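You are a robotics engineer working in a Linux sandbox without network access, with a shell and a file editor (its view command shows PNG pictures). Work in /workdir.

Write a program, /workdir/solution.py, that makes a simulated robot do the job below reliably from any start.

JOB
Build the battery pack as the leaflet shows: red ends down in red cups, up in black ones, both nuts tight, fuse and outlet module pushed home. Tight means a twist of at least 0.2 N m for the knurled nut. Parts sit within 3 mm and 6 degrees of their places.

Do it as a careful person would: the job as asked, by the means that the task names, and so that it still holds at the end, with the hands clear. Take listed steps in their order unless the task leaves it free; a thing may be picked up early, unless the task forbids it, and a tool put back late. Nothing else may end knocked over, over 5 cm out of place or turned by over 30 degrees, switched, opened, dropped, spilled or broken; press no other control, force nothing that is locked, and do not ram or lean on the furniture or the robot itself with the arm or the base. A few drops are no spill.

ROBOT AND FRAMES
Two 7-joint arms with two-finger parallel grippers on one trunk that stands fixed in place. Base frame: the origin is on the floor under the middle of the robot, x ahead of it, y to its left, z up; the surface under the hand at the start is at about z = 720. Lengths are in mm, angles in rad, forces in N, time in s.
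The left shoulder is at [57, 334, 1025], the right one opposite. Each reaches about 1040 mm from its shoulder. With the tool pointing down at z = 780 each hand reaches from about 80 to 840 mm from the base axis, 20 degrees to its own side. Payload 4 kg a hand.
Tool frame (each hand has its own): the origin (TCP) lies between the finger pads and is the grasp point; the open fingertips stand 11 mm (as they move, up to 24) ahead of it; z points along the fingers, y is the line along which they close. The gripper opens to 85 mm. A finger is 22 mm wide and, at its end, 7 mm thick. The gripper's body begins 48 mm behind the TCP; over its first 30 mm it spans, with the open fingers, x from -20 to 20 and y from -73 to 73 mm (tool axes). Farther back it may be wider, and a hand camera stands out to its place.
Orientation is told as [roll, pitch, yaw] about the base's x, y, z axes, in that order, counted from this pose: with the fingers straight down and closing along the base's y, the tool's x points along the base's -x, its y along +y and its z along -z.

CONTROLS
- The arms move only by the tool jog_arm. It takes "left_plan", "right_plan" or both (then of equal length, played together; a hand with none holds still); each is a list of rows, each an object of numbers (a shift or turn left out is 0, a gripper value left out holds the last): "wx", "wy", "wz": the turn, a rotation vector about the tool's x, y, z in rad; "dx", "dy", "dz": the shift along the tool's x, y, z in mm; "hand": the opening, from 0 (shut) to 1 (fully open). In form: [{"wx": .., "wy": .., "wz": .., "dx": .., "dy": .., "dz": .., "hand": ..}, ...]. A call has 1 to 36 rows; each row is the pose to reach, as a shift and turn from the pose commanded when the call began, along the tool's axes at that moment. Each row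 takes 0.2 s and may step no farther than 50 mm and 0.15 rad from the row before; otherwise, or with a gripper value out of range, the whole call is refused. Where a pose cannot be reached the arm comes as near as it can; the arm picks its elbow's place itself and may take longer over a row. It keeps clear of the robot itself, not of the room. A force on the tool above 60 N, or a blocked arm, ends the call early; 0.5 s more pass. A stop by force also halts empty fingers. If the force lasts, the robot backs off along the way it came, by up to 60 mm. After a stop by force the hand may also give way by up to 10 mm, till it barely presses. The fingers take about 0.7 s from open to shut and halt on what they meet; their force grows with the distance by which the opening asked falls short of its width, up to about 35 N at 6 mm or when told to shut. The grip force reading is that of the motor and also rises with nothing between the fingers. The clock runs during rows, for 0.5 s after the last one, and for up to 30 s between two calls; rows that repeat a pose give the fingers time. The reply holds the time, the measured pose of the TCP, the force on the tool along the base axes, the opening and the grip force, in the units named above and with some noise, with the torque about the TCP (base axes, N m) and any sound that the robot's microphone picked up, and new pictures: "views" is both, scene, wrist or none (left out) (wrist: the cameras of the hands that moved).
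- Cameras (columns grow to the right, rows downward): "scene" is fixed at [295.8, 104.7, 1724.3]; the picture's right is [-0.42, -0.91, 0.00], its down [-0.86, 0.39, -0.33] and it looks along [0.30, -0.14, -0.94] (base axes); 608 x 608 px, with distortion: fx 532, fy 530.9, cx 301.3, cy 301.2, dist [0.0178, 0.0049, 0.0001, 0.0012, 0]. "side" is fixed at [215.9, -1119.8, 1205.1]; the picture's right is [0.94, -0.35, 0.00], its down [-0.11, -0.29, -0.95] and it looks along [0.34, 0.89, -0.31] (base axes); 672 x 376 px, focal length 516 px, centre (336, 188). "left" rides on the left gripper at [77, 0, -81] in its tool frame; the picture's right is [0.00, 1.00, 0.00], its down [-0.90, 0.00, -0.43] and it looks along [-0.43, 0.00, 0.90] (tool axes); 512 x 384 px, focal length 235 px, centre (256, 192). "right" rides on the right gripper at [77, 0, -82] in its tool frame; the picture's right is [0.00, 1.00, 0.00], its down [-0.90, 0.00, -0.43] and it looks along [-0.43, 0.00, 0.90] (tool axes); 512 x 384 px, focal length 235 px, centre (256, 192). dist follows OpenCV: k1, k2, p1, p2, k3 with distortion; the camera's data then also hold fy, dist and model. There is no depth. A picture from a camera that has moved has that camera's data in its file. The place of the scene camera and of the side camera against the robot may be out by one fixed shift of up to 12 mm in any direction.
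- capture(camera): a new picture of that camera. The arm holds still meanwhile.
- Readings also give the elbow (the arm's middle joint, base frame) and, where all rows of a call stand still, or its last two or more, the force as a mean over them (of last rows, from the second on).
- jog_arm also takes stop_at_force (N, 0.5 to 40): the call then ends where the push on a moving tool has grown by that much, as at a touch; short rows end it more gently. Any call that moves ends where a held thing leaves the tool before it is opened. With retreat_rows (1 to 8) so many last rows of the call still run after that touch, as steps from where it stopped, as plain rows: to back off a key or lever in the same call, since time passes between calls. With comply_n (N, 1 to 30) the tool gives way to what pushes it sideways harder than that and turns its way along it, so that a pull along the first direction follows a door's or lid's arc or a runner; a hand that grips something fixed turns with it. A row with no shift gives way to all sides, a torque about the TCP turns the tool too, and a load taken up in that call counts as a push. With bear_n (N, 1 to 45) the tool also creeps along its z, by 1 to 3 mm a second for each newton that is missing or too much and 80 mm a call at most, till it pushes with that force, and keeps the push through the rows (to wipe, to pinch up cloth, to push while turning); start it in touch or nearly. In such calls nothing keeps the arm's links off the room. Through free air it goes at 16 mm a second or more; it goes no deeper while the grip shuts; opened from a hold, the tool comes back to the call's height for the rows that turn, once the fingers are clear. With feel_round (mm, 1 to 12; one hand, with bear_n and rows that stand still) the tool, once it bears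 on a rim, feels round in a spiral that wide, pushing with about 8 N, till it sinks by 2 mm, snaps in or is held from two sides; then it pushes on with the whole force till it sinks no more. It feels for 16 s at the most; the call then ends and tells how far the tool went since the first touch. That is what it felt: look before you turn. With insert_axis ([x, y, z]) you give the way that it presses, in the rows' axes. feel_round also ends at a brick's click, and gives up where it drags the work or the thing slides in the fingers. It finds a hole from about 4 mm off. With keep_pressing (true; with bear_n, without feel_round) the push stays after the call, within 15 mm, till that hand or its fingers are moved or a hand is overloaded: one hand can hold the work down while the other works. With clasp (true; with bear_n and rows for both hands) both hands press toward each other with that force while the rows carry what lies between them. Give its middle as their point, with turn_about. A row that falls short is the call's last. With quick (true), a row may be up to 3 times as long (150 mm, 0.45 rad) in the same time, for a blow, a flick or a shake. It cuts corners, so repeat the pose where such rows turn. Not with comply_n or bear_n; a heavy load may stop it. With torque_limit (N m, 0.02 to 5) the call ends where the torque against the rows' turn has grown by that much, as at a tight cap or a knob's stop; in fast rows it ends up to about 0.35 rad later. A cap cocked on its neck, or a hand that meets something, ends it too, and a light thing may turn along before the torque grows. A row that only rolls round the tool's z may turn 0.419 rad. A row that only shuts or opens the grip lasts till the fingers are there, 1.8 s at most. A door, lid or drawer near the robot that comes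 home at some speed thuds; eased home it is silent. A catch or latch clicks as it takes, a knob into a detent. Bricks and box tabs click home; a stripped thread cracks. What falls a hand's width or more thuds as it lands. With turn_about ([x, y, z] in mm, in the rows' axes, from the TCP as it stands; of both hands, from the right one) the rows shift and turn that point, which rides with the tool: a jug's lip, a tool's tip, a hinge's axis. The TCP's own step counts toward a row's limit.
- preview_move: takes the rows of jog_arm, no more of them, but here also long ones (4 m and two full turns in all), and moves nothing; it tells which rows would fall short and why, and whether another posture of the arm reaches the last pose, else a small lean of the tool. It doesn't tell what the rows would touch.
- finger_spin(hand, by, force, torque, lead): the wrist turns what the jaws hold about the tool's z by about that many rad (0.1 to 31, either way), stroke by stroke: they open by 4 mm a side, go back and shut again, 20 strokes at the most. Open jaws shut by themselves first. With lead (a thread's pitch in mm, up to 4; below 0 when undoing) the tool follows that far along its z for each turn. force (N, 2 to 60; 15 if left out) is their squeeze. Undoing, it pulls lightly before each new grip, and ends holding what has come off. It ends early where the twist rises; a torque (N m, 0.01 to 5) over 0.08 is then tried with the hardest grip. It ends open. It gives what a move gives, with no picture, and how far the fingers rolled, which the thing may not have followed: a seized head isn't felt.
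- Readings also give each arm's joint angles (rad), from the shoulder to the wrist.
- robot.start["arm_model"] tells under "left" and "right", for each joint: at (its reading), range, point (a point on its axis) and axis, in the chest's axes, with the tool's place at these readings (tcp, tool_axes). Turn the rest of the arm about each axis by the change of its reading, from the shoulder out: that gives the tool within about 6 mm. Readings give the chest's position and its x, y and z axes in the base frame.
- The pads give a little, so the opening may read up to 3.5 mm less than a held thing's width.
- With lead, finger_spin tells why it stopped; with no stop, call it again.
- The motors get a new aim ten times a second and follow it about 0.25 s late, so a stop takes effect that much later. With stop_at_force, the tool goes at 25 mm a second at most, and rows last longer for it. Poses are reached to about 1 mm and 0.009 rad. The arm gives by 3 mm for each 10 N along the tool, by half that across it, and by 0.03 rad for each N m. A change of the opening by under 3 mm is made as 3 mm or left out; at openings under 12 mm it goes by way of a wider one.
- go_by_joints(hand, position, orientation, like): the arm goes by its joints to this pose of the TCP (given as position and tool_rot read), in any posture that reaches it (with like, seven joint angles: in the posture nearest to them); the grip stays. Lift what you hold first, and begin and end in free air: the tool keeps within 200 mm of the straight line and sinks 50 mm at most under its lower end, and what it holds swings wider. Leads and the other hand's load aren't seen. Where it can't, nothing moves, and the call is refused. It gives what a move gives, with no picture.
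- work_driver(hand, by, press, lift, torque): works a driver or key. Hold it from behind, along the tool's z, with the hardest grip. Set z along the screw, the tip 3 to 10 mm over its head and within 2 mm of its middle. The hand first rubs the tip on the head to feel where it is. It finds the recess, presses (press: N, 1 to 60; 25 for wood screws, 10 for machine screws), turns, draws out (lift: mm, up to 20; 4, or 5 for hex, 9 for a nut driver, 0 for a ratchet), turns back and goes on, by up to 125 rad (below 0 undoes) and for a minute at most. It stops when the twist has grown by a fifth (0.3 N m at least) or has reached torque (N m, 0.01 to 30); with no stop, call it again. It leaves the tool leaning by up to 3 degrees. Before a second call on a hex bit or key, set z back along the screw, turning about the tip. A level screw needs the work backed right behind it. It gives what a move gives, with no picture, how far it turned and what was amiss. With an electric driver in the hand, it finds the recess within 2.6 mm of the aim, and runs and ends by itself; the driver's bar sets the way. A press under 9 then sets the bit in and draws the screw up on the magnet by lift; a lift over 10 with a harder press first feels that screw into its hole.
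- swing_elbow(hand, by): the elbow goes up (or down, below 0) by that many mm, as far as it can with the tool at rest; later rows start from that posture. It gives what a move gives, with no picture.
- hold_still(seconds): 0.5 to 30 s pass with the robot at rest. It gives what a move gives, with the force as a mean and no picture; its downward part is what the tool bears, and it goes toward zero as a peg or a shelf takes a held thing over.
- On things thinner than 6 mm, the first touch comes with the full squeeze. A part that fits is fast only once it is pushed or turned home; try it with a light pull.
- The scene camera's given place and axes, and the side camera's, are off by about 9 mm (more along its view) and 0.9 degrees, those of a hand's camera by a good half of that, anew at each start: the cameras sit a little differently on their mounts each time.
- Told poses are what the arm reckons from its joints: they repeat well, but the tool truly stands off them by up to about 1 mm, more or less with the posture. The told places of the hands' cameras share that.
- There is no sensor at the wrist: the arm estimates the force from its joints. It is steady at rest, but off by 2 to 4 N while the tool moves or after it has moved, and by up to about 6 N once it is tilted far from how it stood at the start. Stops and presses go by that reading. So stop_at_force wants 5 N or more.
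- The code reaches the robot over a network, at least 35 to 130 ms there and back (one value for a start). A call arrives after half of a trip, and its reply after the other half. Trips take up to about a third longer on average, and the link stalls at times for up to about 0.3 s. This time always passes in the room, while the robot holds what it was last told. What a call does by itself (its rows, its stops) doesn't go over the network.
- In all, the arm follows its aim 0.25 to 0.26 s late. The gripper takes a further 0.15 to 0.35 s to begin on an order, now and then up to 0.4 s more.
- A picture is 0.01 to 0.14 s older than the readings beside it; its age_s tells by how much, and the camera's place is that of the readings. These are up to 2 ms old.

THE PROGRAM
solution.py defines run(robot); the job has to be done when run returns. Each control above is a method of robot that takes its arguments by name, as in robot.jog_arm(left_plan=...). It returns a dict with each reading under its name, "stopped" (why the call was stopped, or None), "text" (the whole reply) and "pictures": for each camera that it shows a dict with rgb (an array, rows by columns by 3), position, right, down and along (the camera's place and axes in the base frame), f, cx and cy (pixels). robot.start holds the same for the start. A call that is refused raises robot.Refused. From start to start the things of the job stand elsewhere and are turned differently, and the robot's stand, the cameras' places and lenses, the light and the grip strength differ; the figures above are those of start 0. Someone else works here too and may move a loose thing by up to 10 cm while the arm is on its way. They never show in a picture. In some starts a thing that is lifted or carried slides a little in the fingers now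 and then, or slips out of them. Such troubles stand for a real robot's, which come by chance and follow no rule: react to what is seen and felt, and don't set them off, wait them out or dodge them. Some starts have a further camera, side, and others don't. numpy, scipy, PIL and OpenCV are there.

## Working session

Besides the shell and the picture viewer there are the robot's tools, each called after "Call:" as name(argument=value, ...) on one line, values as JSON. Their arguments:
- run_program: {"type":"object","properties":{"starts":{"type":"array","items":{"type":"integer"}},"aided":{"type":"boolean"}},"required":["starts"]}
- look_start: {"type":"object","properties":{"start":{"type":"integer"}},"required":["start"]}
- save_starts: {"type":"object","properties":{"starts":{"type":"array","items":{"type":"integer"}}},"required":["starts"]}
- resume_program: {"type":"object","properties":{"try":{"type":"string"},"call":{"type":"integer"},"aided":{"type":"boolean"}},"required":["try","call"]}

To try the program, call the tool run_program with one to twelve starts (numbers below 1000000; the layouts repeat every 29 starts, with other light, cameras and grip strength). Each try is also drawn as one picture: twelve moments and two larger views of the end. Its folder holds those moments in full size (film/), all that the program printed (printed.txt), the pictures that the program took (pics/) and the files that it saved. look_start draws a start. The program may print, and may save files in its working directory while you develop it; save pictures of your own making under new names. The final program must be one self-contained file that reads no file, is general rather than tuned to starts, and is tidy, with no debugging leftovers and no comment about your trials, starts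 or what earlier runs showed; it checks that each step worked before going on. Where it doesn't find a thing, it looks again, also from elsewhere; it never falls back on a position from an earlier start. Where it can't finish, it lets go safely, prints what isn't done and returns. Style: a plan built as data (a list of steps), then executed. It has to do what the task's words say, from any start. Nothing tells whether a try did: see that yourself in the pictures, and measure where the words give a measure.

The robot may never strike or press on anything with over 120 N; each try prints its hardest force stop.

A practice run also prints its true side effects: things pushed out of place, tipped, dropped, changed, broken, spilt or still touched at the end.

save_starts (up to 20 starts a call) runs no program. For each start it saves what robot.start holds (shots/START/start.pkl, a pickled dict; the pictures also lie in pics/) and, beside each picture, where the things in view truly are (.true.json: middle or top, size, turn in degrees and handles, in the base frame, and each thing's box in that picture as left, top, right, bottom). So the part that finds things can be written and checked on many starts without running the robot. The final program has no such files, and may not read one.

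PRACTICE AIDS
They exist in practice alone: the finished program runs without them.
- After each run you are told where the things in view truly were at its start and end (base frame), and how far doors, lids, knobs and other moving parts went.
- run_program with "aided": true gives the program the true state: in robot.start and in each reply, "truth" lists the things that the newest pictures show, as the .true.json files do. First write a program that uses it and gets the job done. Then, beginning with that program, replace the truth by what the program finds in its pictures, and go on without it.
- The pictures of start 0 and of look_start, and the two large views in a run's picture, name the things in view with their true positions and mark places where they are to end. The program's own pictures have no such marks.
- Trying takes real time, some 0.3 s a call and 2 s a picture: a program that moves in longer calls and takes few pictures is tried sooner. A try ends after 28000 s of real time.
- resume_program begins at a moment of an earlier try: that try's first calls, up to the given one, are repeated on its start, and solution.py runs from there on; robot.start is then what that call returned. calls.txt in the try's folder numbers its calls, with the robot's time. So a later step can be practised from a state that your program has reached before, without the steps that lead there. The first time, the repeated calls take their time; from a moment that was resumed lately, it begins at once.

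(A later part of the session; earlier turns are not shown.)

View /workdir/v/m.jpg

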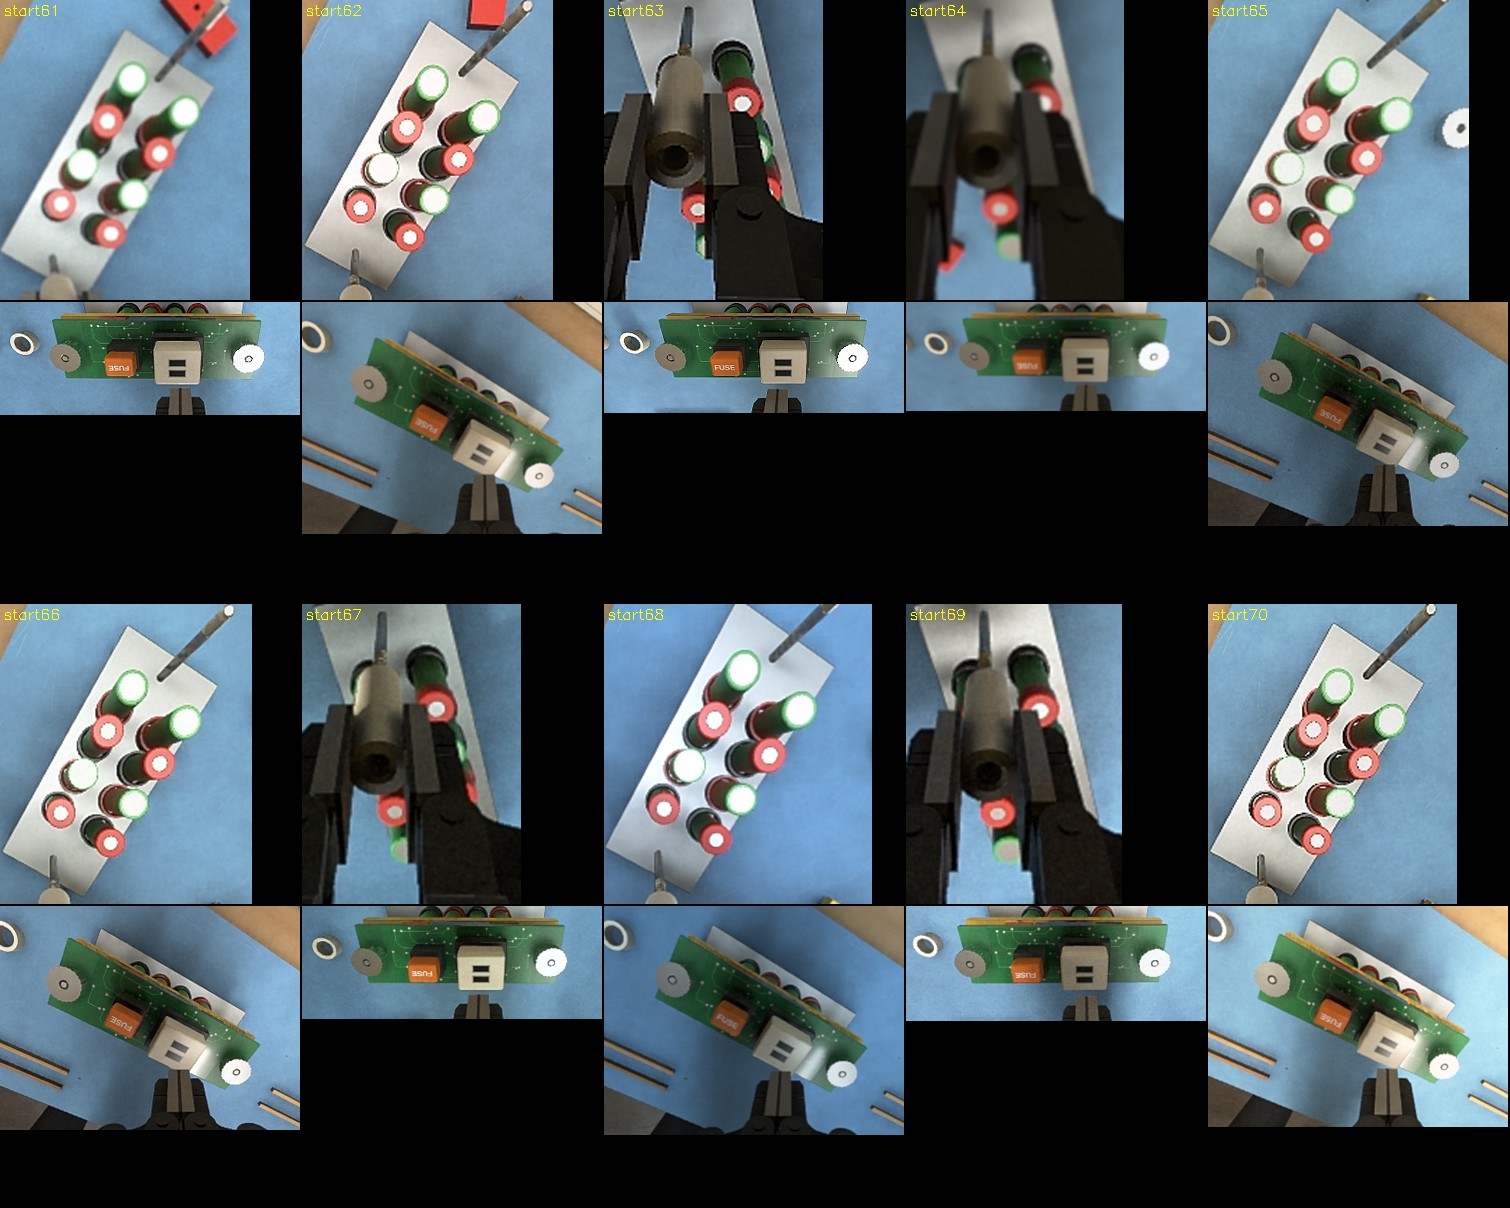

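```bash
cd /workdir; for s in 61 62 63 64 65 66 67 68 69 70; do f=runs/019_start$s/log.txt; echo "== $s preview $(grep -c '  preview' $f) joints $(grep -c go_by_j $f) feel $(grep -c feel_round $f) park $(grep -c 'MOVE park' $f) push $(grep -c 'MOVE push' $f) stock $(grep -c STOCK $f) miss $(grep STOCK $f | grep -vc 'missing \[\]') maxcost $(grep MOVE $f | sed -E 's/.*cost ([0-9.]+).*/\1/' | sort -n | tail -1) minbears $(grep bears $f | grep -v None| sed -E 's/.*share [0-9.]+ \[([0-9.]+).*/\1/' | sort -n | head -2 | tr '\n' ' ') minfollow $(grep 'follow base' $f | sed -E 's/.*merit ([0-9.]+).*/\1/' | sort -n | head -1)"; awk '/^STEP/{st=$2" "$3} /sink h/{if($3>3&&st!~/fuse|outlet/)printf "%s h%s; ",st,$3}' $f; echo; done; grep -A12 "STEP nut 2" runs/019_start62/log.txt >/dev/null; grep -E "finger_spin|rolled" runs/019_start62/log.txt runs/019_start67/log.txt| cut -c1-230 | sed -E "s/\{'hand.*lead': 1.0\}//"
```

```text
== 61 preview 0 joints 0 feel 0 park 2 push 0 stock 3 miss 0 maxcost 7.3 minbears 0.63 0.63  minfollow 0.46
nut 2 h7.6; 
== 62 preview 0 joints 0 feel 1 park 0 push 0 stock 1 miss 0 maxcost 5.9 minbears 0.53 0.54  minfollow 0.43

== 63 preview 0 joints 0 feel 1 park 0 push 0 stock 3 miss 0 maxcost 8.2 minbears       > stopped in row 1 (right hand): it sank and bears again, or is held from two sides {'the right tool went since the first touch': [-0.9, -0.4, -7.9]}  0.62  minfollow 0.51
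nut 2 h8.5; nut 2 h8.3; 
== 64 preview 0 joints 0 feel 5 park 0 push 0 stock 2 miss 0 maxcost 5.3 minbears       > stopped in row 1 (right hand): it sank and bears again, or is held from two sides {'the right tool went since the first touch': [-0.7, -1.9, -20.0]}  0.14  minfollow 0.39
cell 7, h10.7; cell 8, h11.7; sleeve 2 h73.5; board t527 h18.7; 
== 65 preview 4 joints 2 feel 1 park 0 push 0 stock 4 miss 0 maxcost 6.1 minbears       > stopped in row 1 (left hand): it sank and bears again, or is held from two sides {'the left tool went since the first touch': [-1.7, 0.2, -9.8]}  0.56  minfollow 0.48

== 66 preview 0 joints 0 feel 0 park 0 push 0 stock 4 miss 0 maxcost 5.3 minbears 0.49 0.59  minfollow 0.44
nut 2 h6.8; 
== 67 preview 0 joints 0 feel 0 park 0 push 0 stock 1 miss 0 maxcost 5.3 minbears 0.55 0.57  minfollow 0.43

== 68 preview 11 joints 0 feel 1 park 1 push 0 stock 1 miss 0 maxcost 11.7 minbears       > stopped in row 1 (right hand): it sank and bears again, or is held from two sides {'the right tool went since the first touch': [-0.5, -1.3, -20.2]}  0.49  minfollow 0.38
holder t402 h19.9; 
== 69 preview 0 joints 0 feel 0 park 0 push 0 stock 1 miss 0 maxcost 6.3 minbears 0.49 0.55  minfollow 0.49

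== 70 preview 0 joints 0 feel 2 park 0 push 0 stock 1 miss 0 maxcost 9.7 minbears 0.38 0.55  minfollow 0.42
sleeve 2 h93.3; 
runs/019_start62/log.txt:   #368 t568.5 finger_spin  R [718.3 -12.7 852.2]  F[0.6 1.8 1.4] o38.9 q7 -2.7 E[ 418 -149 1152]
runs/019_start62/log.txt:      >  {'fingers rolled': 15.882, 'strokes': 6} 
runs/019_start62/log.txt:   #370 t641.9 finger_spin  R [717.7 -12.5 851.3]  F[0.5 0.2 1. ] o39.7 q7 -2.7 E[ 417 -148 1154]
runs/019_start62/log.txt:      >  {'fingers rolled': 15.708, 'strokes': 6} 
runs/019_start62/log.txt:   #372 t703.1 finger_spin  R [718.  -12.1 851.3]  F[1.4 0.5 0.5] o38.4 q7 -1.2 E[ 418 -157 1162]
runs/019_start62/log.txt:      >  {'fingers rolled': 7.47, 'strokes': 6} 
runs/019_start62/log.txt:   #374 t749.5 finger_spin  R [718.5 -11.9 851.8]  F[-0.4  0.6  1.5] o38.9 q7 -0.3 E[ 423 -161 1156]
runs/019_start62/log.txt:      > the twist at the wrist rose to the torque asked for {'fingers rolled': 5.306, 'strokes': 5} 
runs/019_start62/log.txt:   #399 t839.0 finger_spin  R [ 720.1 -167.5  850.7]  F[1.4 1.4 1.2] o38.9 q7 -2.7 E[ 413 -202 1215]
runs/019_start62/log.txt:      >  {'fingers rolled': 15.184, 'strokes': 6} 
runs/019_start62/log.txt:   #401 t912.3 finger_spin  R [ 720.9 -167.7  847.8]  F[0.9 0.5 1.3] o38.9 q7 -2.7 E[ 415 -203 1213]
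runs/019_start62/log.txt:      >  {'fingers rolled': 15.708, 'strokes': 6} 
runs/019_start62/log.txt:   #403 t976.6 finger_spin  R [ 720.4 -167.7  846.7]  F[0.8 2.3 0. ] o39.7 q7 0.0 E[ 425 -252 1219]
runs/019_start62/log.txt:      >  {'fingers rolled': 8.378, 'strokes': 6} 
runs/019_start62/log.txt:   #405 t989.6 finger_spin  R [ 720.2 -167.7  847.1]  F[0.6 0.9 1.5] o38.4 q7 -0.1 E[ 424 -249 1220]
runs/019_start62/log.txt:      > the twist at the wrist rose to the torque asked for {'fingers rolled': 0.035, 'strokes': 2} 
runs/019_start67/log.txt:   #417 t615.5 finger_spin  R [719.6 -62.1 851.5]  F[-1.4  0.8  0.3] o38.4 q7 -2.8 E[ 422 -169 1167]
runs/019_start67/log.txt:      >  {'fingers rolled': 16.057, 'strokes': 6} 
runs/019_start67/log.txt:   #419 t675.5 finger_spin  R [720.1 -62.  849.5]  F[-0.1 -1.7  0. ] o38.4 q7 -2.8 E[ 425 -173 1162]
runs/019_start67/log.txt:      >  {'fingers rolled': 12.566, 'strokes': 5} 
runs/019_start67/log.txt:   #421 t749.6 finger_spin  R [720.1 -61.7 848.4]  F[ 0.5 -0.4  0.6] o38.4 q7 -0.9 E[ 431 -182 1158]
runs/019_start67/log.txt:      >  {'fingers rolled': 10.437, 'strokes': 7} 
runs/019_start67/log.txt:   #423 t835.0 finger_spin  R [721.  -61.2 848.1]  F[-0.3 -1.4  0.3] o38.4 q7 -2.5 E[ 425 -173 1164]
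runs/019_start67/log.txt:      >  {'fingers rolled': 14.783, 'strokes': 7} 
runs/019_start67/log.txt:   #425 t905.9 finger_spin  R [720.5 -61.8 848. ]  F[-1.5 -0.2 -0.7] o38.4 q7 -2.7 E[ 425 -171 1160]
runs/019_start67/log.txt:      >  {'fingers rolled': 12.741, 'strokes': 5} 
runs/019_start67/log.txt:   #427 t955.4 finger_spin  R [721.  -61.9 848.5]  F[-0.9  0.   0.6] o39.0 q7 0.2 E[ 431 -187 1162]
runs/019_start67/log.txt:      > the twist at the wrist rose to the torque asked for {'fingers rolled': 4.259, 'strokes': 5} 
runs/019_start67/log.txt:   #456 t1048.3 finger_spin  R [ 720.  -217.4  851.3]  F[-1.8 -0.6 -0.6] o38.7 q7 -2.8 E[ 410 -212 1226]
runs/019_start67/log.txt:      >  {'fingers rolled': 15.359, 'strokes': 6} 
runs/019_start67/log.txt:   #458 t1121.5 finger_spin  R [ 720.7 -217.3  848.3]  F[-1.  -0.7 -1. ] o38.7 q7 -2.8 E[ 410 -213 1227]
runs/019_start67/log.txt:      >  {'fingers rolled': 15.708, 'strokes': 6} 
runs/019_start67/log.txt:   #460 t1187.2 finger_spin  R [ 719.7 -217.7  848.2]  F[-0.7 -0.2 -1.3] o39.7 q7 0.0 E[ 422 -279 1233]
runs/019_start67/log.txt:      >  {'fingers rolled': 7.924, 'strokes': 6} 
runs/019_start67/log.txt:   #462 t1229.7 finger_spin  R [ 719.4 -217.6  848.3]  F[-0.5 -1.4  0.5] o38.7 q7 1.9 E[ 429 -319 1226]
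runs/019_start67/log.txt:      > the twist at the wrist rose to the torque asked for {'fingers rolled': 4.276, 'strokes': 5} 
```

Call:
run_program(starts=[71,72,73,74,75,76,77,78,79,87,88,89])

```text
start 71: the program ran to its end; ended at 1413 s after 739 calls; force stops 0; side effects: none; picture: runs/020_start71/film.png
truly, at the start (base frame, mm): lithium cell middle [741.0, 205.0, 764.0], turned -135.0 degrees; lithium cell middle [640.0, 385.0, 764.0], turned 58.0 degrees; lithium cell middle [806.0, 359.0, 764.0], turned -36.0 degrees; lithium cell middle [638.0, 147.0, 764.0], turned 141.0 degrees; lithium cell middle [577.0, 256.0, 764.0], turned -91.0 degrees; lithium cell middle [866.0, 311.0, 729.0], turned 88.0 degrees; lithium cell middle [729.0, 397.0, 764.0], turned 144.0 degrees; lithium cell middle [871.0, -25.0, 752.0], turned 23.0 degrees; spacer sleeve middle [532.0, 263.0, 760.0], turned 90.0 degrees; spacer sleeve middle [651.0, 282.0, 760.0], turned 113.0 degrees; cell holder middle [550.0, 140.0, 750.0], turned -90.0 degrees; red link middle [770.0, -150.0, 737.0], turned -90.0 degrees; blue link middle [770.0, -220.0, 737.0], turned -90.0 degrees; black link middle [770.0, -290.0, 737.0], turned -90.0 degrees; protection board middle [670.0, -250.0, 752.0], turned -90.0 degrees; knurled nut middle [550.0, -20.0, 739.0], turned -90.0 degrees
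truly, at the end (base frame, mm): lithium cell middle [701.0, -3.0, 773.0], turned -150.0 degrees; lithium cell middle [702.0, 24.0, 773.0], turned 2.0 degrees; lithium cell middle [738.0, -4.0, 773.0], turned -66.0 degrees; lithium cell middle [738.0, 51.0, 773.0], turned 88.0 degrees; lithium cell middle [738.0, 23.0, 773.0], turned 166.0 degrees; lithium cell middle [701.0, -30.0, 773.0], turned -120.0 degrees; lithium cell middle [702.0, 50.0, 773.0], turned -171.0 degrees; lithium cell middle [737.0, -30.0, 773.0], turned -55.0 degrees; spacer sleeve middle [719.0, -67.0, 769.0], turned 63.0 degrees; spacer sleeve middle [720.0, 89.0, 769.0], turned 53.0 degrees; cell holder middle [720.0, 11.0, 806.0], turned 89.0 degrees; red link middle [721.0, 51.0, 811.0], turned -91.0 degrees; blue link middle [720.0, 11.0, 811.0], turned -91.0 degrees; black link middle [720.0, -30.0, 811.0], turned -91.0 degrees; protection board middle [720.0, 10.0, 828.0], turned -91.0 degrees; knurled nut middle [720.0, 88.0, 829.0], turned 29.0 degrees
cell 1, red end up: the cell may have slid in the fingers
cell 3, red end down: the cell may have slid in the fingers
cell 7, red end down: the cell may have slid in the fingers
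cell 7, red end down: the cell may have slid in the fingers
cell 8, red end down: the cell is not where it was
cell 8, red end down: the part slipped out of the fingers
sleeve 2: the sleeve may have slid in the fingers
sleeve 2: the part slipped out of the fingers
holder: the holder may have slid in the fingers
red link: the red link may have slid in the fingers
fuse: the fuse may have slid in the fingers
fuse: the fuse may have slid in the fingers
outlet module: the outlet may have slid in the fingers
END t1413 calls 739

start 72: the program ran to its end; ended at 1103 s after 557 calls; force stops 0; side effects: none; picture: runs/020_start72/film.png
truly, at the start (base frame, mm): lithium cell middle [672.0, 298.0, 764.0], turned -172.0 degrees; lithium cell middle [544.0, 185.0, 764.0], turned 61.0 degrees; lithium cell middle [691.0, 229.0, 764.0], turned -120.0 degrees; lithium cell middle [677.0, 46.0, 764.0], turned -47.0 degrees; lithium cell middle [792.0, 182.0, 764.0], turned 140.0 degrees; lithium cell middle [668.0, 140.0, 764.0], turned 157.0 degrees; lithium cell middle [652.0, 248.0, 764.0], turned 62.0 degrees; lithium cell middle [822.0, 4.0, 764.0], turned 66.0 degrees; spacer sleeve middle [600.0, 351.0, 727.0], turned 2.0 degrees; spacer sleeve middle [827.0, 144.0, 760.0], turned 42.0 degrees; cell holder middle [550.0, 40.0, 750.0], turned -90.0 degrees; red link middle [770.0, -250.0, 737.0], turned -90.0 degrees; blue link middle [788.0, -308.0, 737.0], turned -9.0 degrees; black link middle [770.0, -390.0, 737.0], turned -90.0 degrees; protection board middle [670.0, -350.0, 752.0], turned -90.0 degrees; knurled nut middle [550.0, -120.0, 739.0], turned -90.0 degrees
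truly, at the end (base frame, mm): lithium cell middle [699.0, -76.0, 773.0], turned -126.0 degrees; lithium cell middle [700.0, -103.0, 773.0], turned 48.0 degrees; lithium cell middle [700.0, -130.0, 773.0], turned 62.0 degrees; lithium cell middle [734.0, -49.0, 773.0], turned -15.0 degrees; lithium cell middle [735.0, -75.0, 773.0], turned -63.0 degrees; lithium cell middle [698.0, -49.0, 773.0], turned 113.0 degrees; lithium cell middle [737.0, -129.0, 773.0], turned 15.0 degrees; lithium cell middle [735.0, -102.0, 773.0], turned 97.0 degrees; spacer sleeve middle [719.0, -167.0, 769.0], turned -141.0 degrees; spacer sleeve middle [715.0, -11.0, 769.0], turned -1.0 degrees; cell holder middle [717.0, -89.0, 806.0], turned -88.0 degrees; red link middle [716.0, -48.0, 811.0], turned -88.0 degrees; blue link middle [717.0, -88.0, 811.0], turned 91.0 degrees; black link middle [718.0, -129.0, 811.0], turned 92.0 degrees; protection board middle [717.0, -89.0, 828.0], turned -88.0 degrees; knurled nut middle [719.0, -167.0, 829.0], turned -137.0 degrees
cell 3, red end down: the cell may have slid in the fingers
sleeve 2: the sleeve may have slid in the fingers
fuse: the fuse may have slid in the fingers
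fuse: the fuse may have slid in the fingers
END t1103 calls 557

start 73: the program ran to its end; ended at 1029 s after 501 calls; force stops 0; side effects: none; picture: runs/020_start73/film.png
truly, at the start (base frame, mm): lithium cell middle [727.0, 160.0, 764.0], turned -52.0 degrees; lithium cell middle [810.0, 154.0, 764.0], turned -116.0 degrees; lithium cell middle [640.0, 303.0, 764.0], turned 43.0 degrees; lithium cell middle [822.0, 74.0, 764.0], turned 169.0 degrees; lithium cell middle [733.0, 335.0, 764.0], turned 134.0 degrees; lithium cell middle [514.0, 227.0, 764.0], turned 51.0 degrees; lithium cell middle [656.0, 393.0, 729.0], turned 0.0 degrees; lithium cell middle [659.0, 110.0, 764.0], turned 165.0 degrees; spacer sleeve middle [627.0, 252.0, 760.0], turned -145.0 degrees; spacer sleeve middle [721.0, 254.0, 760.0], turned -138.0 degrees; cell holder middle [550.0, 90.0, 750.0], turned -90.0 degrees; red link middle [789.0, -266.0, 737.0], turned -54.0 degrees; blue link middle [626.0, -150.0, 737.0], turned -148.0 degrees; black link middle [770.0, -340.0, 737.0], turned -90.0 degrees; protection board middle [670.0, -300.0, 752.0], turned -90.0 degrees; knurled nut middle [515.0, -254.0, 739.0], turned 69.0 degrees
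truly, at the end (base frame, mm): lithium cell middle [706.0, 3.0, 773.0], turned 6.0 degrees; lithium cell middle [740.0, -53.0, 773.0], turned -164.0 degrees; lithium cell middle [704.0, -52.0, 773.0], turned -3.0 degrees; lithium cell middle [703.0, -78.0, 773.0], turned 128.0 degrees; lithium cell middle [742.0, 1.0, 773.0], turned 102.0 degrees; lithium cell middle [705.0, -24.0, 773.0], turned 7.0 degrees; lithium cell middle [739.0, -80.0, 773.0], turned 16.0 degrees; lithium cell middle [741.0, -27.0, 773.0], turned -92.0 degrees; spacer sleeve middle [719.0, -117.0, 769.0], turned 167.0 degrees; spacer sleeve middle [725.0, 40.0, 769.0], turned 159.0 degrees; cell holder middle [723.0, -39.0, 806.0], turned -92.0 degrees; red link middle [725.0, 2.0, 811.0], turned 88.0 degrees; blue link middle [723.0, -38.0, 811.0], turned -92.0 degrees; black link middle [721.0, -79.0, 811.0], turned 88.0 degrees; protection board middle [723.0, -39.0, 828.0], turned -92.0 degrees; knurled nut middle [720.0, -117.0, 829.0], turned 33.0 degrees
cell 7, red end down: the cell may have slid in the fingers
END t1029 calls 501

start 74: the program ran to its end; ended at 1238 s after 627 calls; force stops 0; side effects: none; picture: runs/020_start74/film.png
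truly, at the start (base frame, mm): lithium cell middle [791.0, 117.0, 764.0], turned -78.0 degrees; lithium cell middle [499.0, 144.0, 764.0], turned 86.0 degrees; lithium cell middle [592.0, 133.0, 764.0], turned 42.0 degrees; lithium cell middle [619.0, -225.0, 764.0], turned -128.0 degrees; lithium cell middle [649.0, 67.0, 764.0], turned -10.0 degrees; lithium cell middle [808.0, 27.0, 764.0], turned 31.0 degrees; lithium cell middle [501.0, 180.0, 764.0], turned 14.0 degrees; lithium cell middle [868.0, -98.0, 752.0], turned 9.0 degrees; spacer sleeve middle [491.0, -5.0, 760.0], turned 106.0 degrees; spacer sleeve middle [536.0, 145.0, 760.0], turned 51.0 degrees; cell holder middle [550.0, -60.0, 750.0], turned -90.0 degrees; red link middle [748.0, -330.0, 737.0], turned 97.0 degrees; blue link middle [786.0, -426.0, 737.0], turned -141.0 degrees; black link middle [770.0, -490.0, 737.0], turned -90.0 degrees; protection board middle [670.0, -450.0, 752.0], turned -90.0 degrees; knurled nut middle [539.0, -331.0, 739.0], turned 61.0 degrees
truly, at the end (base frame, mm): lithium cell middle [738.0, -177.0, 773.0], turned 153.0 degrees; lithium cell middle [702.0, -204.0, 773.0], turned 55.0 degrees; lithium cell middle [738.0, -203.0, 773.0], turned -2.0 degrees; lithium cell middle [739.0, -149.0, 773.0], turned 154.0 degrees; lithium cell middle [702.0, -149.0, 773.0], turned -55.0 degrees; lithium cell middle [739.0, -231.0, 773.0], turned -1.0 degrees; lithium cell middle [702.0, -176.0, 773.0], turned 76.0 degrees; lithium cell middle [703.0, -230.0, 773.0], turned -110.0 degrees; spacer sleeve middle [721.0, -112.0, 769.0], turned 141.0 degrees; spacer sleeve middle [720.0, -268.0, 769.0], turned 66.0 degrees; cell holder middle [721.0, -190.0, 806.0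], turned -90.0 degrees; red link middle [721.0, -150.0, 811.0], turned 90.0 degrees; blue link middle [720.0, -191.0, 811.0], turned 90.0 degrees; black link middle [721.0, -231.0, 811.0], turned 90.0 degrees; protection board middle [721.0, -190.0, 828.0], turned -90.0 degrees; knurled nut middle [720.0, -268.0, 829.0], turned 50.0 degrees
cell 1, red end up: the cell may have slid in the fingers
cell 1, red end up: the cell may have slid in the fingers
blue link: the blue link may have slid in the fingers
fuse: the fuse may have slid in the fingers
fuse: the fuse may have slid in the fingers
fuse: the fuse does not go in
fuse: the fuse does not go in
END t1238 calls 627

start 75: the program ran to its end; ended at 1106 s after 552 calls; force stops 0; side effects: none; picture: runs/020_start75/film.png
truly, at the start (base frame, mm): lithium cell middle [737.0, 343.0, 735.0], turned -169.0 degrees; lithium cell middle [516.0, 189.0, 764.0], turned -119.0 degrees; lithium cell middle [734.0, 181.0, 764.0], turned 89.0 degrees; lithium cell middle [812.0, -92.0, 764.0], turned 170.0 degrees; lithium cell middle [605.0, 139.0, 764.0], turned 16.0 degrees; lithium cell middle [671.0, 200.0, 764.0], turned 114.0 degrees; lithium cell middle [821.0, 174.0, 764.0], turned 26.0 degrees; lithium cell middle [652.0, 2.0, 764.0], turned 155.0 degrees; spacer sleeve middle [589.0, 354.0, 727.0], turned -153.0 degrees; spacer sleeve middle [720.0, 236.0, 760.0], turned -165.0 degrees; cell holder middle [550.0, 40.0, 750.0], turned -90.0 degrees; red link middle [770.0, -250.0, 737.0], turned -90.0 degrees; blue link middle [755.0, -327.0, 737.0], turned -30.0 degrees; black link middle [770.0, -390.0, 737.0], turned -90.0 degrees; protection board middle [670.0, -350.0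, 752.0], turned -90.0 degrees; knurled nut middle [514.0, -282.0, 739.0], turned -177.0 degrees
truly, at the end (base frame, mm): lithium cell middle [701.0, -129.0, 773.0], turned -113.0 degrees; lithium cell middle [699.0, -75.0, 773.0], turned -149.0 degrees; lithium cell middle [700.0, -102.0, 773.0], turned 61.0 degrees; lithium cell middle [698.0, -48.0, 773.0], turned -173.0 degrees; lithium cell middle [736.0, -101.0, 773.0], turned -28.0 degrees; lithium cell middle [735.0, -74.0, 773.0], turned -37.0 degrees; lithium cell middle [737.0, -128.0, 773.0], turned -116.0 degrees; lithium cell middle [734.0, -47.0, 773.0], turned -159.0 degrees; spacer sleeve middle [720.0, -166.0, 769.0], turned -7.0 degrees; spacer sleeve middle [714.0, -10.0, 769.0], turned 151.0 degrees; cell holder middle [717.0, -88.0, 806.0], turned -88.0 degrees; red link middle [716.0, -47.0, 811.0], turned -88.0 degrees; blue link middle [717.0, -88.0, 811.0], turned 92.0 degrees; black link middle [719.0, -128.0, 811.0], turned 92.0 degrees; protection board middle [717.0, -88.0, 828.0], turned -88.0 degrees; knurled nut middle [714.0, -10.0, 829.0], turned -175.0 degrees
cell 7, red end down: the cell may have slid in the fingers
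cell 8, red end down: the cell may have slid in the fingers
END t1106 calls 552

start 76: the program ran to its end; ended at 1104 s after 533 calls; force stops 0; side effects: none; picture: runs/020_start76/film.png
truly, at the start (base frame, mm): lithium cell middle [539.0, 286.0, 764.0], turned -146.0 degrees; lithium cell middle [758.0, 277.0, 764.0], turned -50.0 degrees; lithium cell middle [591.0, 167.0, 764.0], turned 39.0 degrees; lithium cell middle [843.0, 52.0, 752.0], turned -79.0 degrees; lithium cell middle [634.0, 231.0, 764.0], turned 26.0 degrees; lithium cell middle [656.0, 194.0, 764.0], turned 10.0 degrees; lithium cell middle [721.0, 289.0, 764.0], turned 179.0 degrees; lithium cell middle [866.0, -89.0, 752.0], turned -32.0 degrees; spacer sleeve middle [789.0, 236.0, 760.0], turned -8.0 degrees; spacer sleeve middle [650.0, 131.0, 760.0], turned 64.0 degrees; cell holder middle [550.0, 40.0, 750.0], turned -90.0 degrees; red link middle [584.0, -316.0, 737.0], turned 25.0 degrees; blue link middle [770.0, -320.0, 737.0], turned -90.0 degrees; black link middle [770.0, -390.0, 737.0], turned -90.0 degrees; protection board middle [670.0, -350.0, 752.0], turned -90.0 degrees; knurled nut middle [591.0, -412.0, 739.0], turned 112.0 degrees
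truly, at the end (base frame, mm): lithium cell middle [735.0, -75.0, 773.0], turned -138.0 degrees; lithium cell middle [737.0, -129.0, 773.0], turned 130.0 degrees; lithium cell middle [698.0, -49.0, 773.0], turned 71.0 degrees; lithium cell middle [700.0, -129.0, 773.0], turned -70.0 degrees; lithium cell middle [699.0, -76.0, 773.0], turned 35.0 degrees; lithium cell middle [736.0, -102.0, 773.0], turned -33.0 degrees; lithium cell middle [701.0, -103.0, 773.0], turned 151.0 degrees; lithium cell middle [735.0, -48.0, 773.0], turned -1.0 degrees; spacer sleeve middle [720.0, -167.0, 769.0], turned -21.0 degrees; spacer sleeve middle [715.0, -11.0, 769.0], turned 20.0 degrees; cell holder middle [718.0, -89.0, 806.0], turned -88.0 degrees; red link middle [717.0, -48.0, 811.0], turned -88.0 degrees; blue link middle [718.0, -89.0, 811.0], turned -88.0 degrees; black link middle [719.0, -129.0, 811.0], turned 92.0 degrees; protection board middle [718.0, -88.0, 828.0], turned -88.0 degrees; knurled nut middle [720.0, -167.0, 829.0], turned 106.0 degrees
board: the part slipped out of the fingers
END t1104 calls 533

start 77: the program ran to its end; ended at 1235 s after 624 calls; force stops 0; side effects: none; picture: runs/020_start77/film.png
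truly, at the start (base frame, mm): lithium cell middle [588.0, 300.0, 764.0], turned 15.0 degrees; lithium cell middle [641.0, 196.0, 764.0], turned 133.0 degrees; lithium cell middle [624.0, 107.0, 764.0], turned -113.0 degrees; lithium cell middle [864.0, 78.0, 729.0], turned -92.0 degrees; lithium cell middle [753.0, 139.0, 764.0], turned -8.0 degrees; lithium cell middle [750.0, 207.0, 764.0], turned -111.0 degrees; lithium cell middle [515.0, 175.0, 764.0], turned -138.0 degrees; lithium cell middle [668.0, 87.0, 764.0], turned -6.0 degrees; spacer sleeve middle [653.0, 299.0, 760.0], turned 94.0 degrees; spacer sleeve middle [788.0, 168.0, 760.0], turned 81.0 degrees; cell holder middle [550.0, 40.0, 750.0], turned -90.0 degrees; red link middle [621.0, -217.0, 737.0], turned -15.0 degrees; blue link middle [770.0, -320.0, 737.0], turned -90.0 degrees; black link middle [770.0, -390.0, 737.0], turned -90.0 degrees; protection board middle [670.0, -350.0, 752.0], turned -90.0 degrees; knurled nut middle [550.0, -120.0, 739.0], turned -90.0 degrees
truly, at the end (base frame, mm): lithium cell middle [696.0, -101.0, 773.0], turned -10.0 degrees; lithium cell middle [733.0, -98.0, 773.0], turned 93.0 degrees; lithium cell middle [734.0, -125.0, 773.0], turned 59.0 degrees; lithium cell middle [699.0, -128.0, 773.0], turned 127.0 degrees; lithium cell middle [692.0, -47.0, 773.0], turned -34.0 degrees; lithium cell middle [694.0, -74.0, 773.0], turned 179.0 degrees; lithium cell middle [730.0, -71.0, 773.0], turned -142.0 degrees; lithium cell middle [728.0, -45.0, 773.0], turned -2.0 degrees; spacer sleeve middle [719.0, -164.0, 769.0], turned 116.0 degrees; spacer sleeve middle [707.0, -8.0, 769.0], turned 40.0 degrees; cell holder middle [713.0, -85.0, 806.0],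 turned -86.0 degrees; red link middle [710.0, -45.0, 811.0], turned 94.0 degrees; blue link middle [713.0, -85.0, 811.0], turned 94.0 degrees; black link middle [716.0, -126.0, 811.0], turned 94.0 degrees; protection board middle [712.0, -85.0, 829.0], turned -86.0 degrees; knurled nut middle [707.0, -8.0, 829.0], turned 10.0 degrees
cell 2, red end up: the part slipped out of the fingers
cell 2, red end up: the cell may have slid in the fingers
sleeve 2: the sleeve may have slid in the fingers
blue link: the blue link may have slid in the fingers
fuse: the fuse may have slid in the fingers
fuse: the fuse may have slid in the fingers
outlet module: the outlet may have slid in the fingers
END t1235 calls 624

start 78: the program ran to its end; ended at 1133 s after 530 calls; force stops 0; side effects: none; picture: runs/020_start78/film.png
truly, at the start (base frame, mm): lithium cell middle [844.0, 16.0, 752.0], turned -59.0 degrees; lithium cell middle [745.0, 59.0, 764.0], turned 8.0 degrees; lithium cell middle [729.0, 20.0, 764.0], turned 66.0 degrees; lithium cell middle [806.0, -57.0, 764.0], turned -178.0 degrees; lithium cell middle [645.0, 173.0, 764.0], turned 55.0 degrees; lithium cell middle [556.0, 157.0, 764.0], turned -174.0 degrees; lithium cell middle [665.0, 104.0, 764.0], turned 48.0 degrees; lithium cell middle [840.0, -32.0, 752.0], turned -88.0 degrees; spacer sleeve middle [536.0, 94.0, 760.0], turned 119.0 degrees; spacer sleeve middle [495.0, -206.0, 760.0], turned -34.0 degrees; cell holder middle [550.0, -60.0, 750.0], turned -90.0 degrees; red link middle [738.0, -345.0, 737.0], turned -39.0 degrees; blue link middle [770.0, -420.0, 737.0], turned -90.0 degrees; black link middle [770.0, -490.0, 737.0], turned -90.0 degrees; protection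 board middle [670.0, -450.0, 752.0], turned -90.0 degrees; knurled nut middle [520.0, -249.0, 739.0], turned -114.0 degrees
truly, at the end (base frame, mm): lithium cell middle [739.0, -231.0, 773.0], turned 88.0 degrees; lithium cell middle [703.0, -150.0, 773.0], turned -22.0 degrees; lithium cell middle [739.0, -150.0, 773.0], turned 111.0 degrees; lithium cell middle [703.0, -204.0, 773.0], turned -178.0 degrees; lithium cell middle [703.0, -177.0, 773.0], turned 5.0 degrees; lithium cell middle [738.0, -177.0, 773.0], turned -156.0 degrees; lithium cell middle [739.0, -204.0, 773.0], turned 18.0 degrees; lithium cell middle [702.0, -231.0, 773.0], turned -24.0 degrees; spacer sleeve middle [721.0, -268.0, 769.0], turned 103.0 degrees; spacer sleeve middle [721.0, -112.0, 769.0], turned 25.0 degrees; cell holder middle [721.0, -190.0, 806.0], turned -90.0 degrees; red link middle [722.0, -149.0, 811.0], turned 90.0 degrees; blue link middle [722.0, -190.0, 811.0], turned 90.0 degrees; black link middle [721.0, -230.0, 811.0], turned 90.0 degrees; protection board middle [721.0, -190.0, 828.0], turned -90.0 degrees; knurled nut middle [720.0, -268.0, 829.0], turned -165.0 degrees
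cell 8, red end down: the cell may have slid in the fingers
outlet module: the outlet may have slid in the fingers
END t1133 calls 530

start 79: the program ran to its end; ended at 2112 s after 761 calls; force stops 0; side effects: none; picture: runs/020_start79/film.png
truly, at the start (base frame, mm): lithium cell middle [828.0, 234.0, 764.0], turned 122.0 degrees; lithium cell middle [579.0, 212.0, 764.0], turned -179.0 degrees; lithium cell middle [628.0, 158.0, 764.0], turned -107.0 degrees; lithium cell middle [863.0, -90.0, 732.0], turned 135.0 degrees; lithium cell middle [683.0, 218.0, 764.0], turned -47.0 degrees; lithium cell middle [749.0, 297.0, 764.0], turned -10.0 degrees; lithium cell middle [640.0, 324.0, 752.0], turned -100.0 degrees; lithium cell middle [646.0, -102.0, 764.0], turned -9.0 degrees; spacer sleeve middle [743.0, 145.0, 760.0], turned -178.0 degrees; spacer sleeve middle [612.0, 123.0, 760.0], turned -36.0 degrees; cell holder middle [550.0, 40.0, 750.0], turned -90.0 degrees; red link middle [789.0, -274.0, 737.0], turned 142.0 degrees; blue link middle [622.0, -188.0, 737.0], turned -79.0 degrees; black link middle [770.0, -390.0, 737.0], turned -90.0 degrees; protection board middle [670.0, -350.0, 752.0], turned -90.0 degrees; knurled nut middle [538.0, -129.0, 739.0], turned 60.0 degrees
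truly, at the end (base frame, mm): lithium cell middle [736.0, -130.0, 773.0], turned -61.0 degrees; lithium cell middle [735.0, -76.0, 773.0], turned -106.0 degrees; lithium cell middle [699.0, -49.0, 773.0], turned -151.0 degrees; lithium cell middle [699.0, -130.0, 773.0], turned -118.0 degrees; lithium cell middle [699.0, -76.0, 773.0], turned 107.0 degrees; lithium cell middle [699.0, -103.0, 773.0], turned -40.0 degrees; lithium cell middle [735.0, -103.0, 773.0], turned -162.0 degrees; lithium cell middle [734.0, -49.0, 773.0], turned 52.0 degrees; spacer sleeve middle [716.0, -11.0, 769.0], turned 139.0 degrees; spacer sleeve middle [718.0, -167.0, 769.0], turned 174.0 degrees; cell holder middle [717.0, -89.0, 806.0], turned -89.0 degrees; red link middle [717.0, -49.0, 811.0], turned -89.0 degrees; blue link middle [717.0, -90.0, 811.0], turned -89.0 degrees; black link middle [718.0, -130.0, 811.0], turned 91.0 degrees; protection board middle [717.0, -90.0, 828.0], turned -89.0 degrees; knurled nut middle [716.0, -11.0, 829.0], turned 28.0 degrees
cell 5, red end up: the part slipped out of the fingers
cell 6, red end up: the cell may have slid in the fingers
cell 3, red end down: the cell may have slid in the fingers
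cell 8, red end down: the cell may have slid in the fingers
sleeve 2: the sleeve may have slid in the fingers
nut 2: the nut may have slid in the fingers
nut 2: the nut may have slid in the fingers
nut 2: the nut may have slid in the fingers
nut 2: the nut does not take the thread this way up
nut 2: the nut is not where it was
nut 2: the nut may have slid in the fingers
nut 2: the nut is not seen in its place
nut 2: the nut is not tight
nut 2: the nut is not tight
Not done: nut 2; fuse; outlet module
END t2112 calls 761

start 87: the program ran to its end; ended at 1357 s after 522 calls; force stops 0; side effects: none; picture: runs/020_start87/film.png
truly, at the start (base frame, mm): lithium cell middle [638.0, 276.0, 764.0], turned 136.0 degrees; lithium cell middle [821.0, 348.0, 764.0], turned -117.0 degrees; lithium cell middle [576.0, 271.0, 764.0], turned -151.0 degrees; lithium cell middle [624.0, 120.0, 764.0], turned -120.0 degrees; lithium cell middle [499.0, 244.0, 764.0], turned 104.0 degrees; lithium cell middle [566.0, 393.0, 729.0], turned -179.0 degrees; lithium cell middle [806.0, 218.0, 764.0], turned -4.0 degrees; lithium cell middle [799.0, 10.0, 764.0], turned 70.0 degrees; spacer sleeve middle [625.0, 207.0, 760.0], turned -143.0 degrees; spacer sleeve middle [760.0, 234.0, 760.0], turned -135.0 degrees; cell holder middle [550.0, 90.0, 750.0], turned -90.0 degrees; red link middle [770.0, -200.0, 737.0], turned -90.0 degrees; blue link middle [750.0, -327.0, 737.0], turned 114.0 degrees; black link middle [603.0, -222.0, 737.0], turned 171.0 degrees; protection board middle [670.0, -300.0, 752.0], turned -90.0 degrees; knurled nut middle [550.0, -70.0, 739.0], turned -90.0 degrees
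truly, at the end (base frame, mm): lithium cell middle [701.0, -53.0, 773.0], turned 92.0 degrees; lithium cell middle [737.0, -54.0, 773.0], turned -161.0 degrees; lithium cell middle [737.0, -26.0, 773.0], turned -135.0 degrees; lithium cell middle [701.0, -26.0, 773.0], turned 179.0 degrees; lithium cell middle [701.0, 1.0, 773.0], turned 148.0 degrees; lithium cell middle [737.0, -81.0, 773.0], turned -162.0 degrees; lithium cell middle [700.0, -80.0, 773.0], turned -57.0 degrees; lithium cell middle [737.0, 1.0, 773.0], turned 115.0 degrees; spacer sleeve middle [719.0, 38.0, 769.0], turned 172.0 degrees; spacer sleeve middle [718.0, -118.0, 769.0], turned 76.0 degrees; cell holder middle [719.0, -39.0, 806.0], turned -91.0 degrees; red link middle [719.0, 1.0, 811.0], turned -90.0 degrees; blue link middle [719.0, -39.0, 811.0], turned 89.0 degrees; black link middle [719.0, -80.0, 811.0], turned -91.0 degrees; protection board middle [718.0, -40.0, 828.0], turned -90.0 degrees; knurled nut middle [719.0, 38.0, 829.0], turned -101.0 degrees
red link: the red link may have slid in the fingers
END t1357 calls 522

start 88: the program ran to its end; ended at 1836 s after 909 calls; force stops 0; side effects: none; picture: runs/020_start88/film.png
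truly, at the start (base frame, mm): lithium cell middle [540.0, 287.0, 764.0], turned -154.0 degrees; lithium cell middle [768.0, 280.0, 764.0], turned 167.0 degrees; lithium cell middle [822.0, 269.0, 764.0], turned 157.0 degrees; lithium cell middle [822.0, 64.0, 764.0], turned -80.0 degrees; lithium cell middle [607.0, 123.0, 764.0], turned 90.0 degrees; lithium cell middle [815.0, 110.0, 764.0], turned -86.0 degrees; lithium cell middle [499.0, 267.0, 764.0], turned 44.0 degrees; lithium cell middle [597.0, -136.0, 764.0], turned 113.0 degrees; spacer sleeve middle [676.0, 164.0, 760.0], turned 78.0 degrees; spacer sleeve middle [642.0, 240.0, 760.0], turned 2.0 degrees; cell holder middle [550.0, 40.0, 750.0], turned -90.0 degrees; red link middle [612.0, -193.0, 737.0], turned -83.0 degrees; blue link middle [754.0, -286.0, 737.0], turned -101.0 degrees; black link middle [762.0, -375.0, 737.0], turned -62.0 degrees; protection board middle [670.0, -350.0, 752.0], turned -90.0 degrees; knurled nut middle [531.0, -314.0, 739.0], turned 153.0 degrees
truly, at the end (base frame, mm): lithium cell middle [736.0, -75.0, 773.0], turned -133.0 degrees; lithium cell middle [701.0, -129.0, 773.0], turned 129.0 degrees; lithium cell middle [701.0, -103.0, 773.0], turned 113.0 degrees; lithium cell middle [737.0, -129.0, 773.0], turned 136.0 degrees; lithium cell middle [700.0, -49.0, 773.0], turned 46.0 degrees; lithium cell middle [737.0, -102.0, 773.0], turned -130.0 degrees; lithium cell middle [700.0, -76.0, 773.0], turned 17.0 degrees; lithium cell middle [735.0, -49.0, 773.0], turned 174.0 degrees; spacer sleeve middle [716.0, -11.0, 769.0], turned 34.0 degrees; spacer sleeve middle [720.0, -167.0, 769.0], turned -43.0 degrees; cell holder middle [719.0, -89.0, 806.0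], turned -89.0 degrees; red link middle [718.0, -49.0, 811.0], turned -89.0 degrees; blue link middle [719.0, -89.0, 811.0], turned -88.0 degrees; black link middle [720.0, -130.0, 811.0], turned 91.0 degrees; protection board middle [719.0, -89.0, 828.0], turned -89.0 degrees; knurled nut middle [717.0, -11.0, 829.0], turned 152.0 degrees
cell 3, red end down: the part slipped out of the fingers
cell 7, red end down: the cell may have slid in the fingers
fuse: the fuse may have slid in the fingers
outlet module: the outlet is not where it was
outlet module: no outlet was found
outlet module: the outlet is not where it was
outlet module: no outlet was found
outlet module: the fingers did not shut on the outlet
outlet module: no outlet was found
outlet module: no outlet was found
outlet module: no outlet was found
outlet module: no outlet was found
Not done: outlet module
END t1836 calls 909

start 89: the program ran to its end; ended at 1535 s after 845 calls; force stops 0; side effects: none; picture: runs/020_start89/film.png
truly, at the start (base frame, mm): lithium cell middle [753.0, 322.0, 764.0], turned -37.0 degrees; lithium cell middle [497.0, 178.0, 764.0], turned 8.0 degrees; lithium cell middle [633.0, 201.0, 764.0], turned 30.0 degrees; lithium cell middle [846.0, -92.0, 752.0], turned -124.0 degrees; lithium cell middle [697.0, 224.0, 764.0], turned 57.0 degrees; lithium cell middle [637.0, 287.0, 764.0], turned -126.0 degrees; lithium cell middle [810.0, 195.0, 764.0], turned -37.0 degrees; lithium cell middle [663.0, 121.0, 764.0], turned -136.0 degrees; spacer sleeve middle [519.0, 238.0, 760.0], turned 83.0 degrees; spacer sleeve middle [561.0, 352.0, 760.0], turned 64.0 degrees; cell holder middle [550.0, 90.0, 750.0], turned -90.0 degrees; red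 link middle [721.0, -172.0, 737.0], turned -93.0 degrees; blue link middle [770.0, -270.0, 737.0], turned -90.0 degrees; black link middle [770.0, -340.0, 737.0], turned -90.0 degrees; protection board middle [670.0, -300.0, 752.0], turned -90.0 degrees; knurled nut middle [550.0, -70.0, 739.0], turned -90.0 degrees
truly, at the end (base frame, mm): lithium cell middle [736.0, 3.0, 773.0], turned -66.0 degrees; lithium cell middle [736.0, -24.0, 773.0], turned 68.0 degrees; lithium cell middle [736.0, -50.0, 773.0], turned 3.0 degrees; lithium cell middle [701.0, -78.0, 773.0], turned 21.0 degrees; lithium cell middle [700.0, -24.0, 773.0], turned 3.0 degrees; lithium cell middle [700.0, 3.0, 773.0], turned -109.0 degrees; lithium cell middle [738.0, -78.0, 773.0], turned 112.0 degrees; lithium cell middle [701.0, -51.0, 773.0], turned -165.0 degrees; spacer sleeve middle [720.0, -115.0, 769.0], turned -112.0 degrees; spacer sleeve middle [718.0, 41.0, 769.0], turned 8.0 degrees; cell holder middle [719.0, -38.0, 806.0], turned -89.0 degrees; red link middle [719.0, 3.0, 811.0], turned -89.0 degrees; blue link middle [719.0, -37.0, 811.0], turned -89.0 degrees; black link middle [720.0, -78.0, 811.0], turned 91.0 degrees; protection board middle [718.0, -38.0, 828.0], turned -89.0 degrees; knurled nut middle [718.0, 41.0, 829.0], turned -24.0 degrees
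cell 3, red end down: the cell may have slid in the fingers
cell 8, red end down: the cell may have slid in the fingers
red link: the red link may have slid in the fingers
blue link: the part slipped out of the fingers
nut 1: the part slipped out of the fingers
fuse: the fuse may have slid in the fingers
fuse: the fuse may have slid in the fingers
fuse: the fuse may have slid in the fingers
fuse: the fuse does not go in
fuse: the fuse does not go in
outlet module: the outlet may have slid in the fingers
END t1535 calls 845
```

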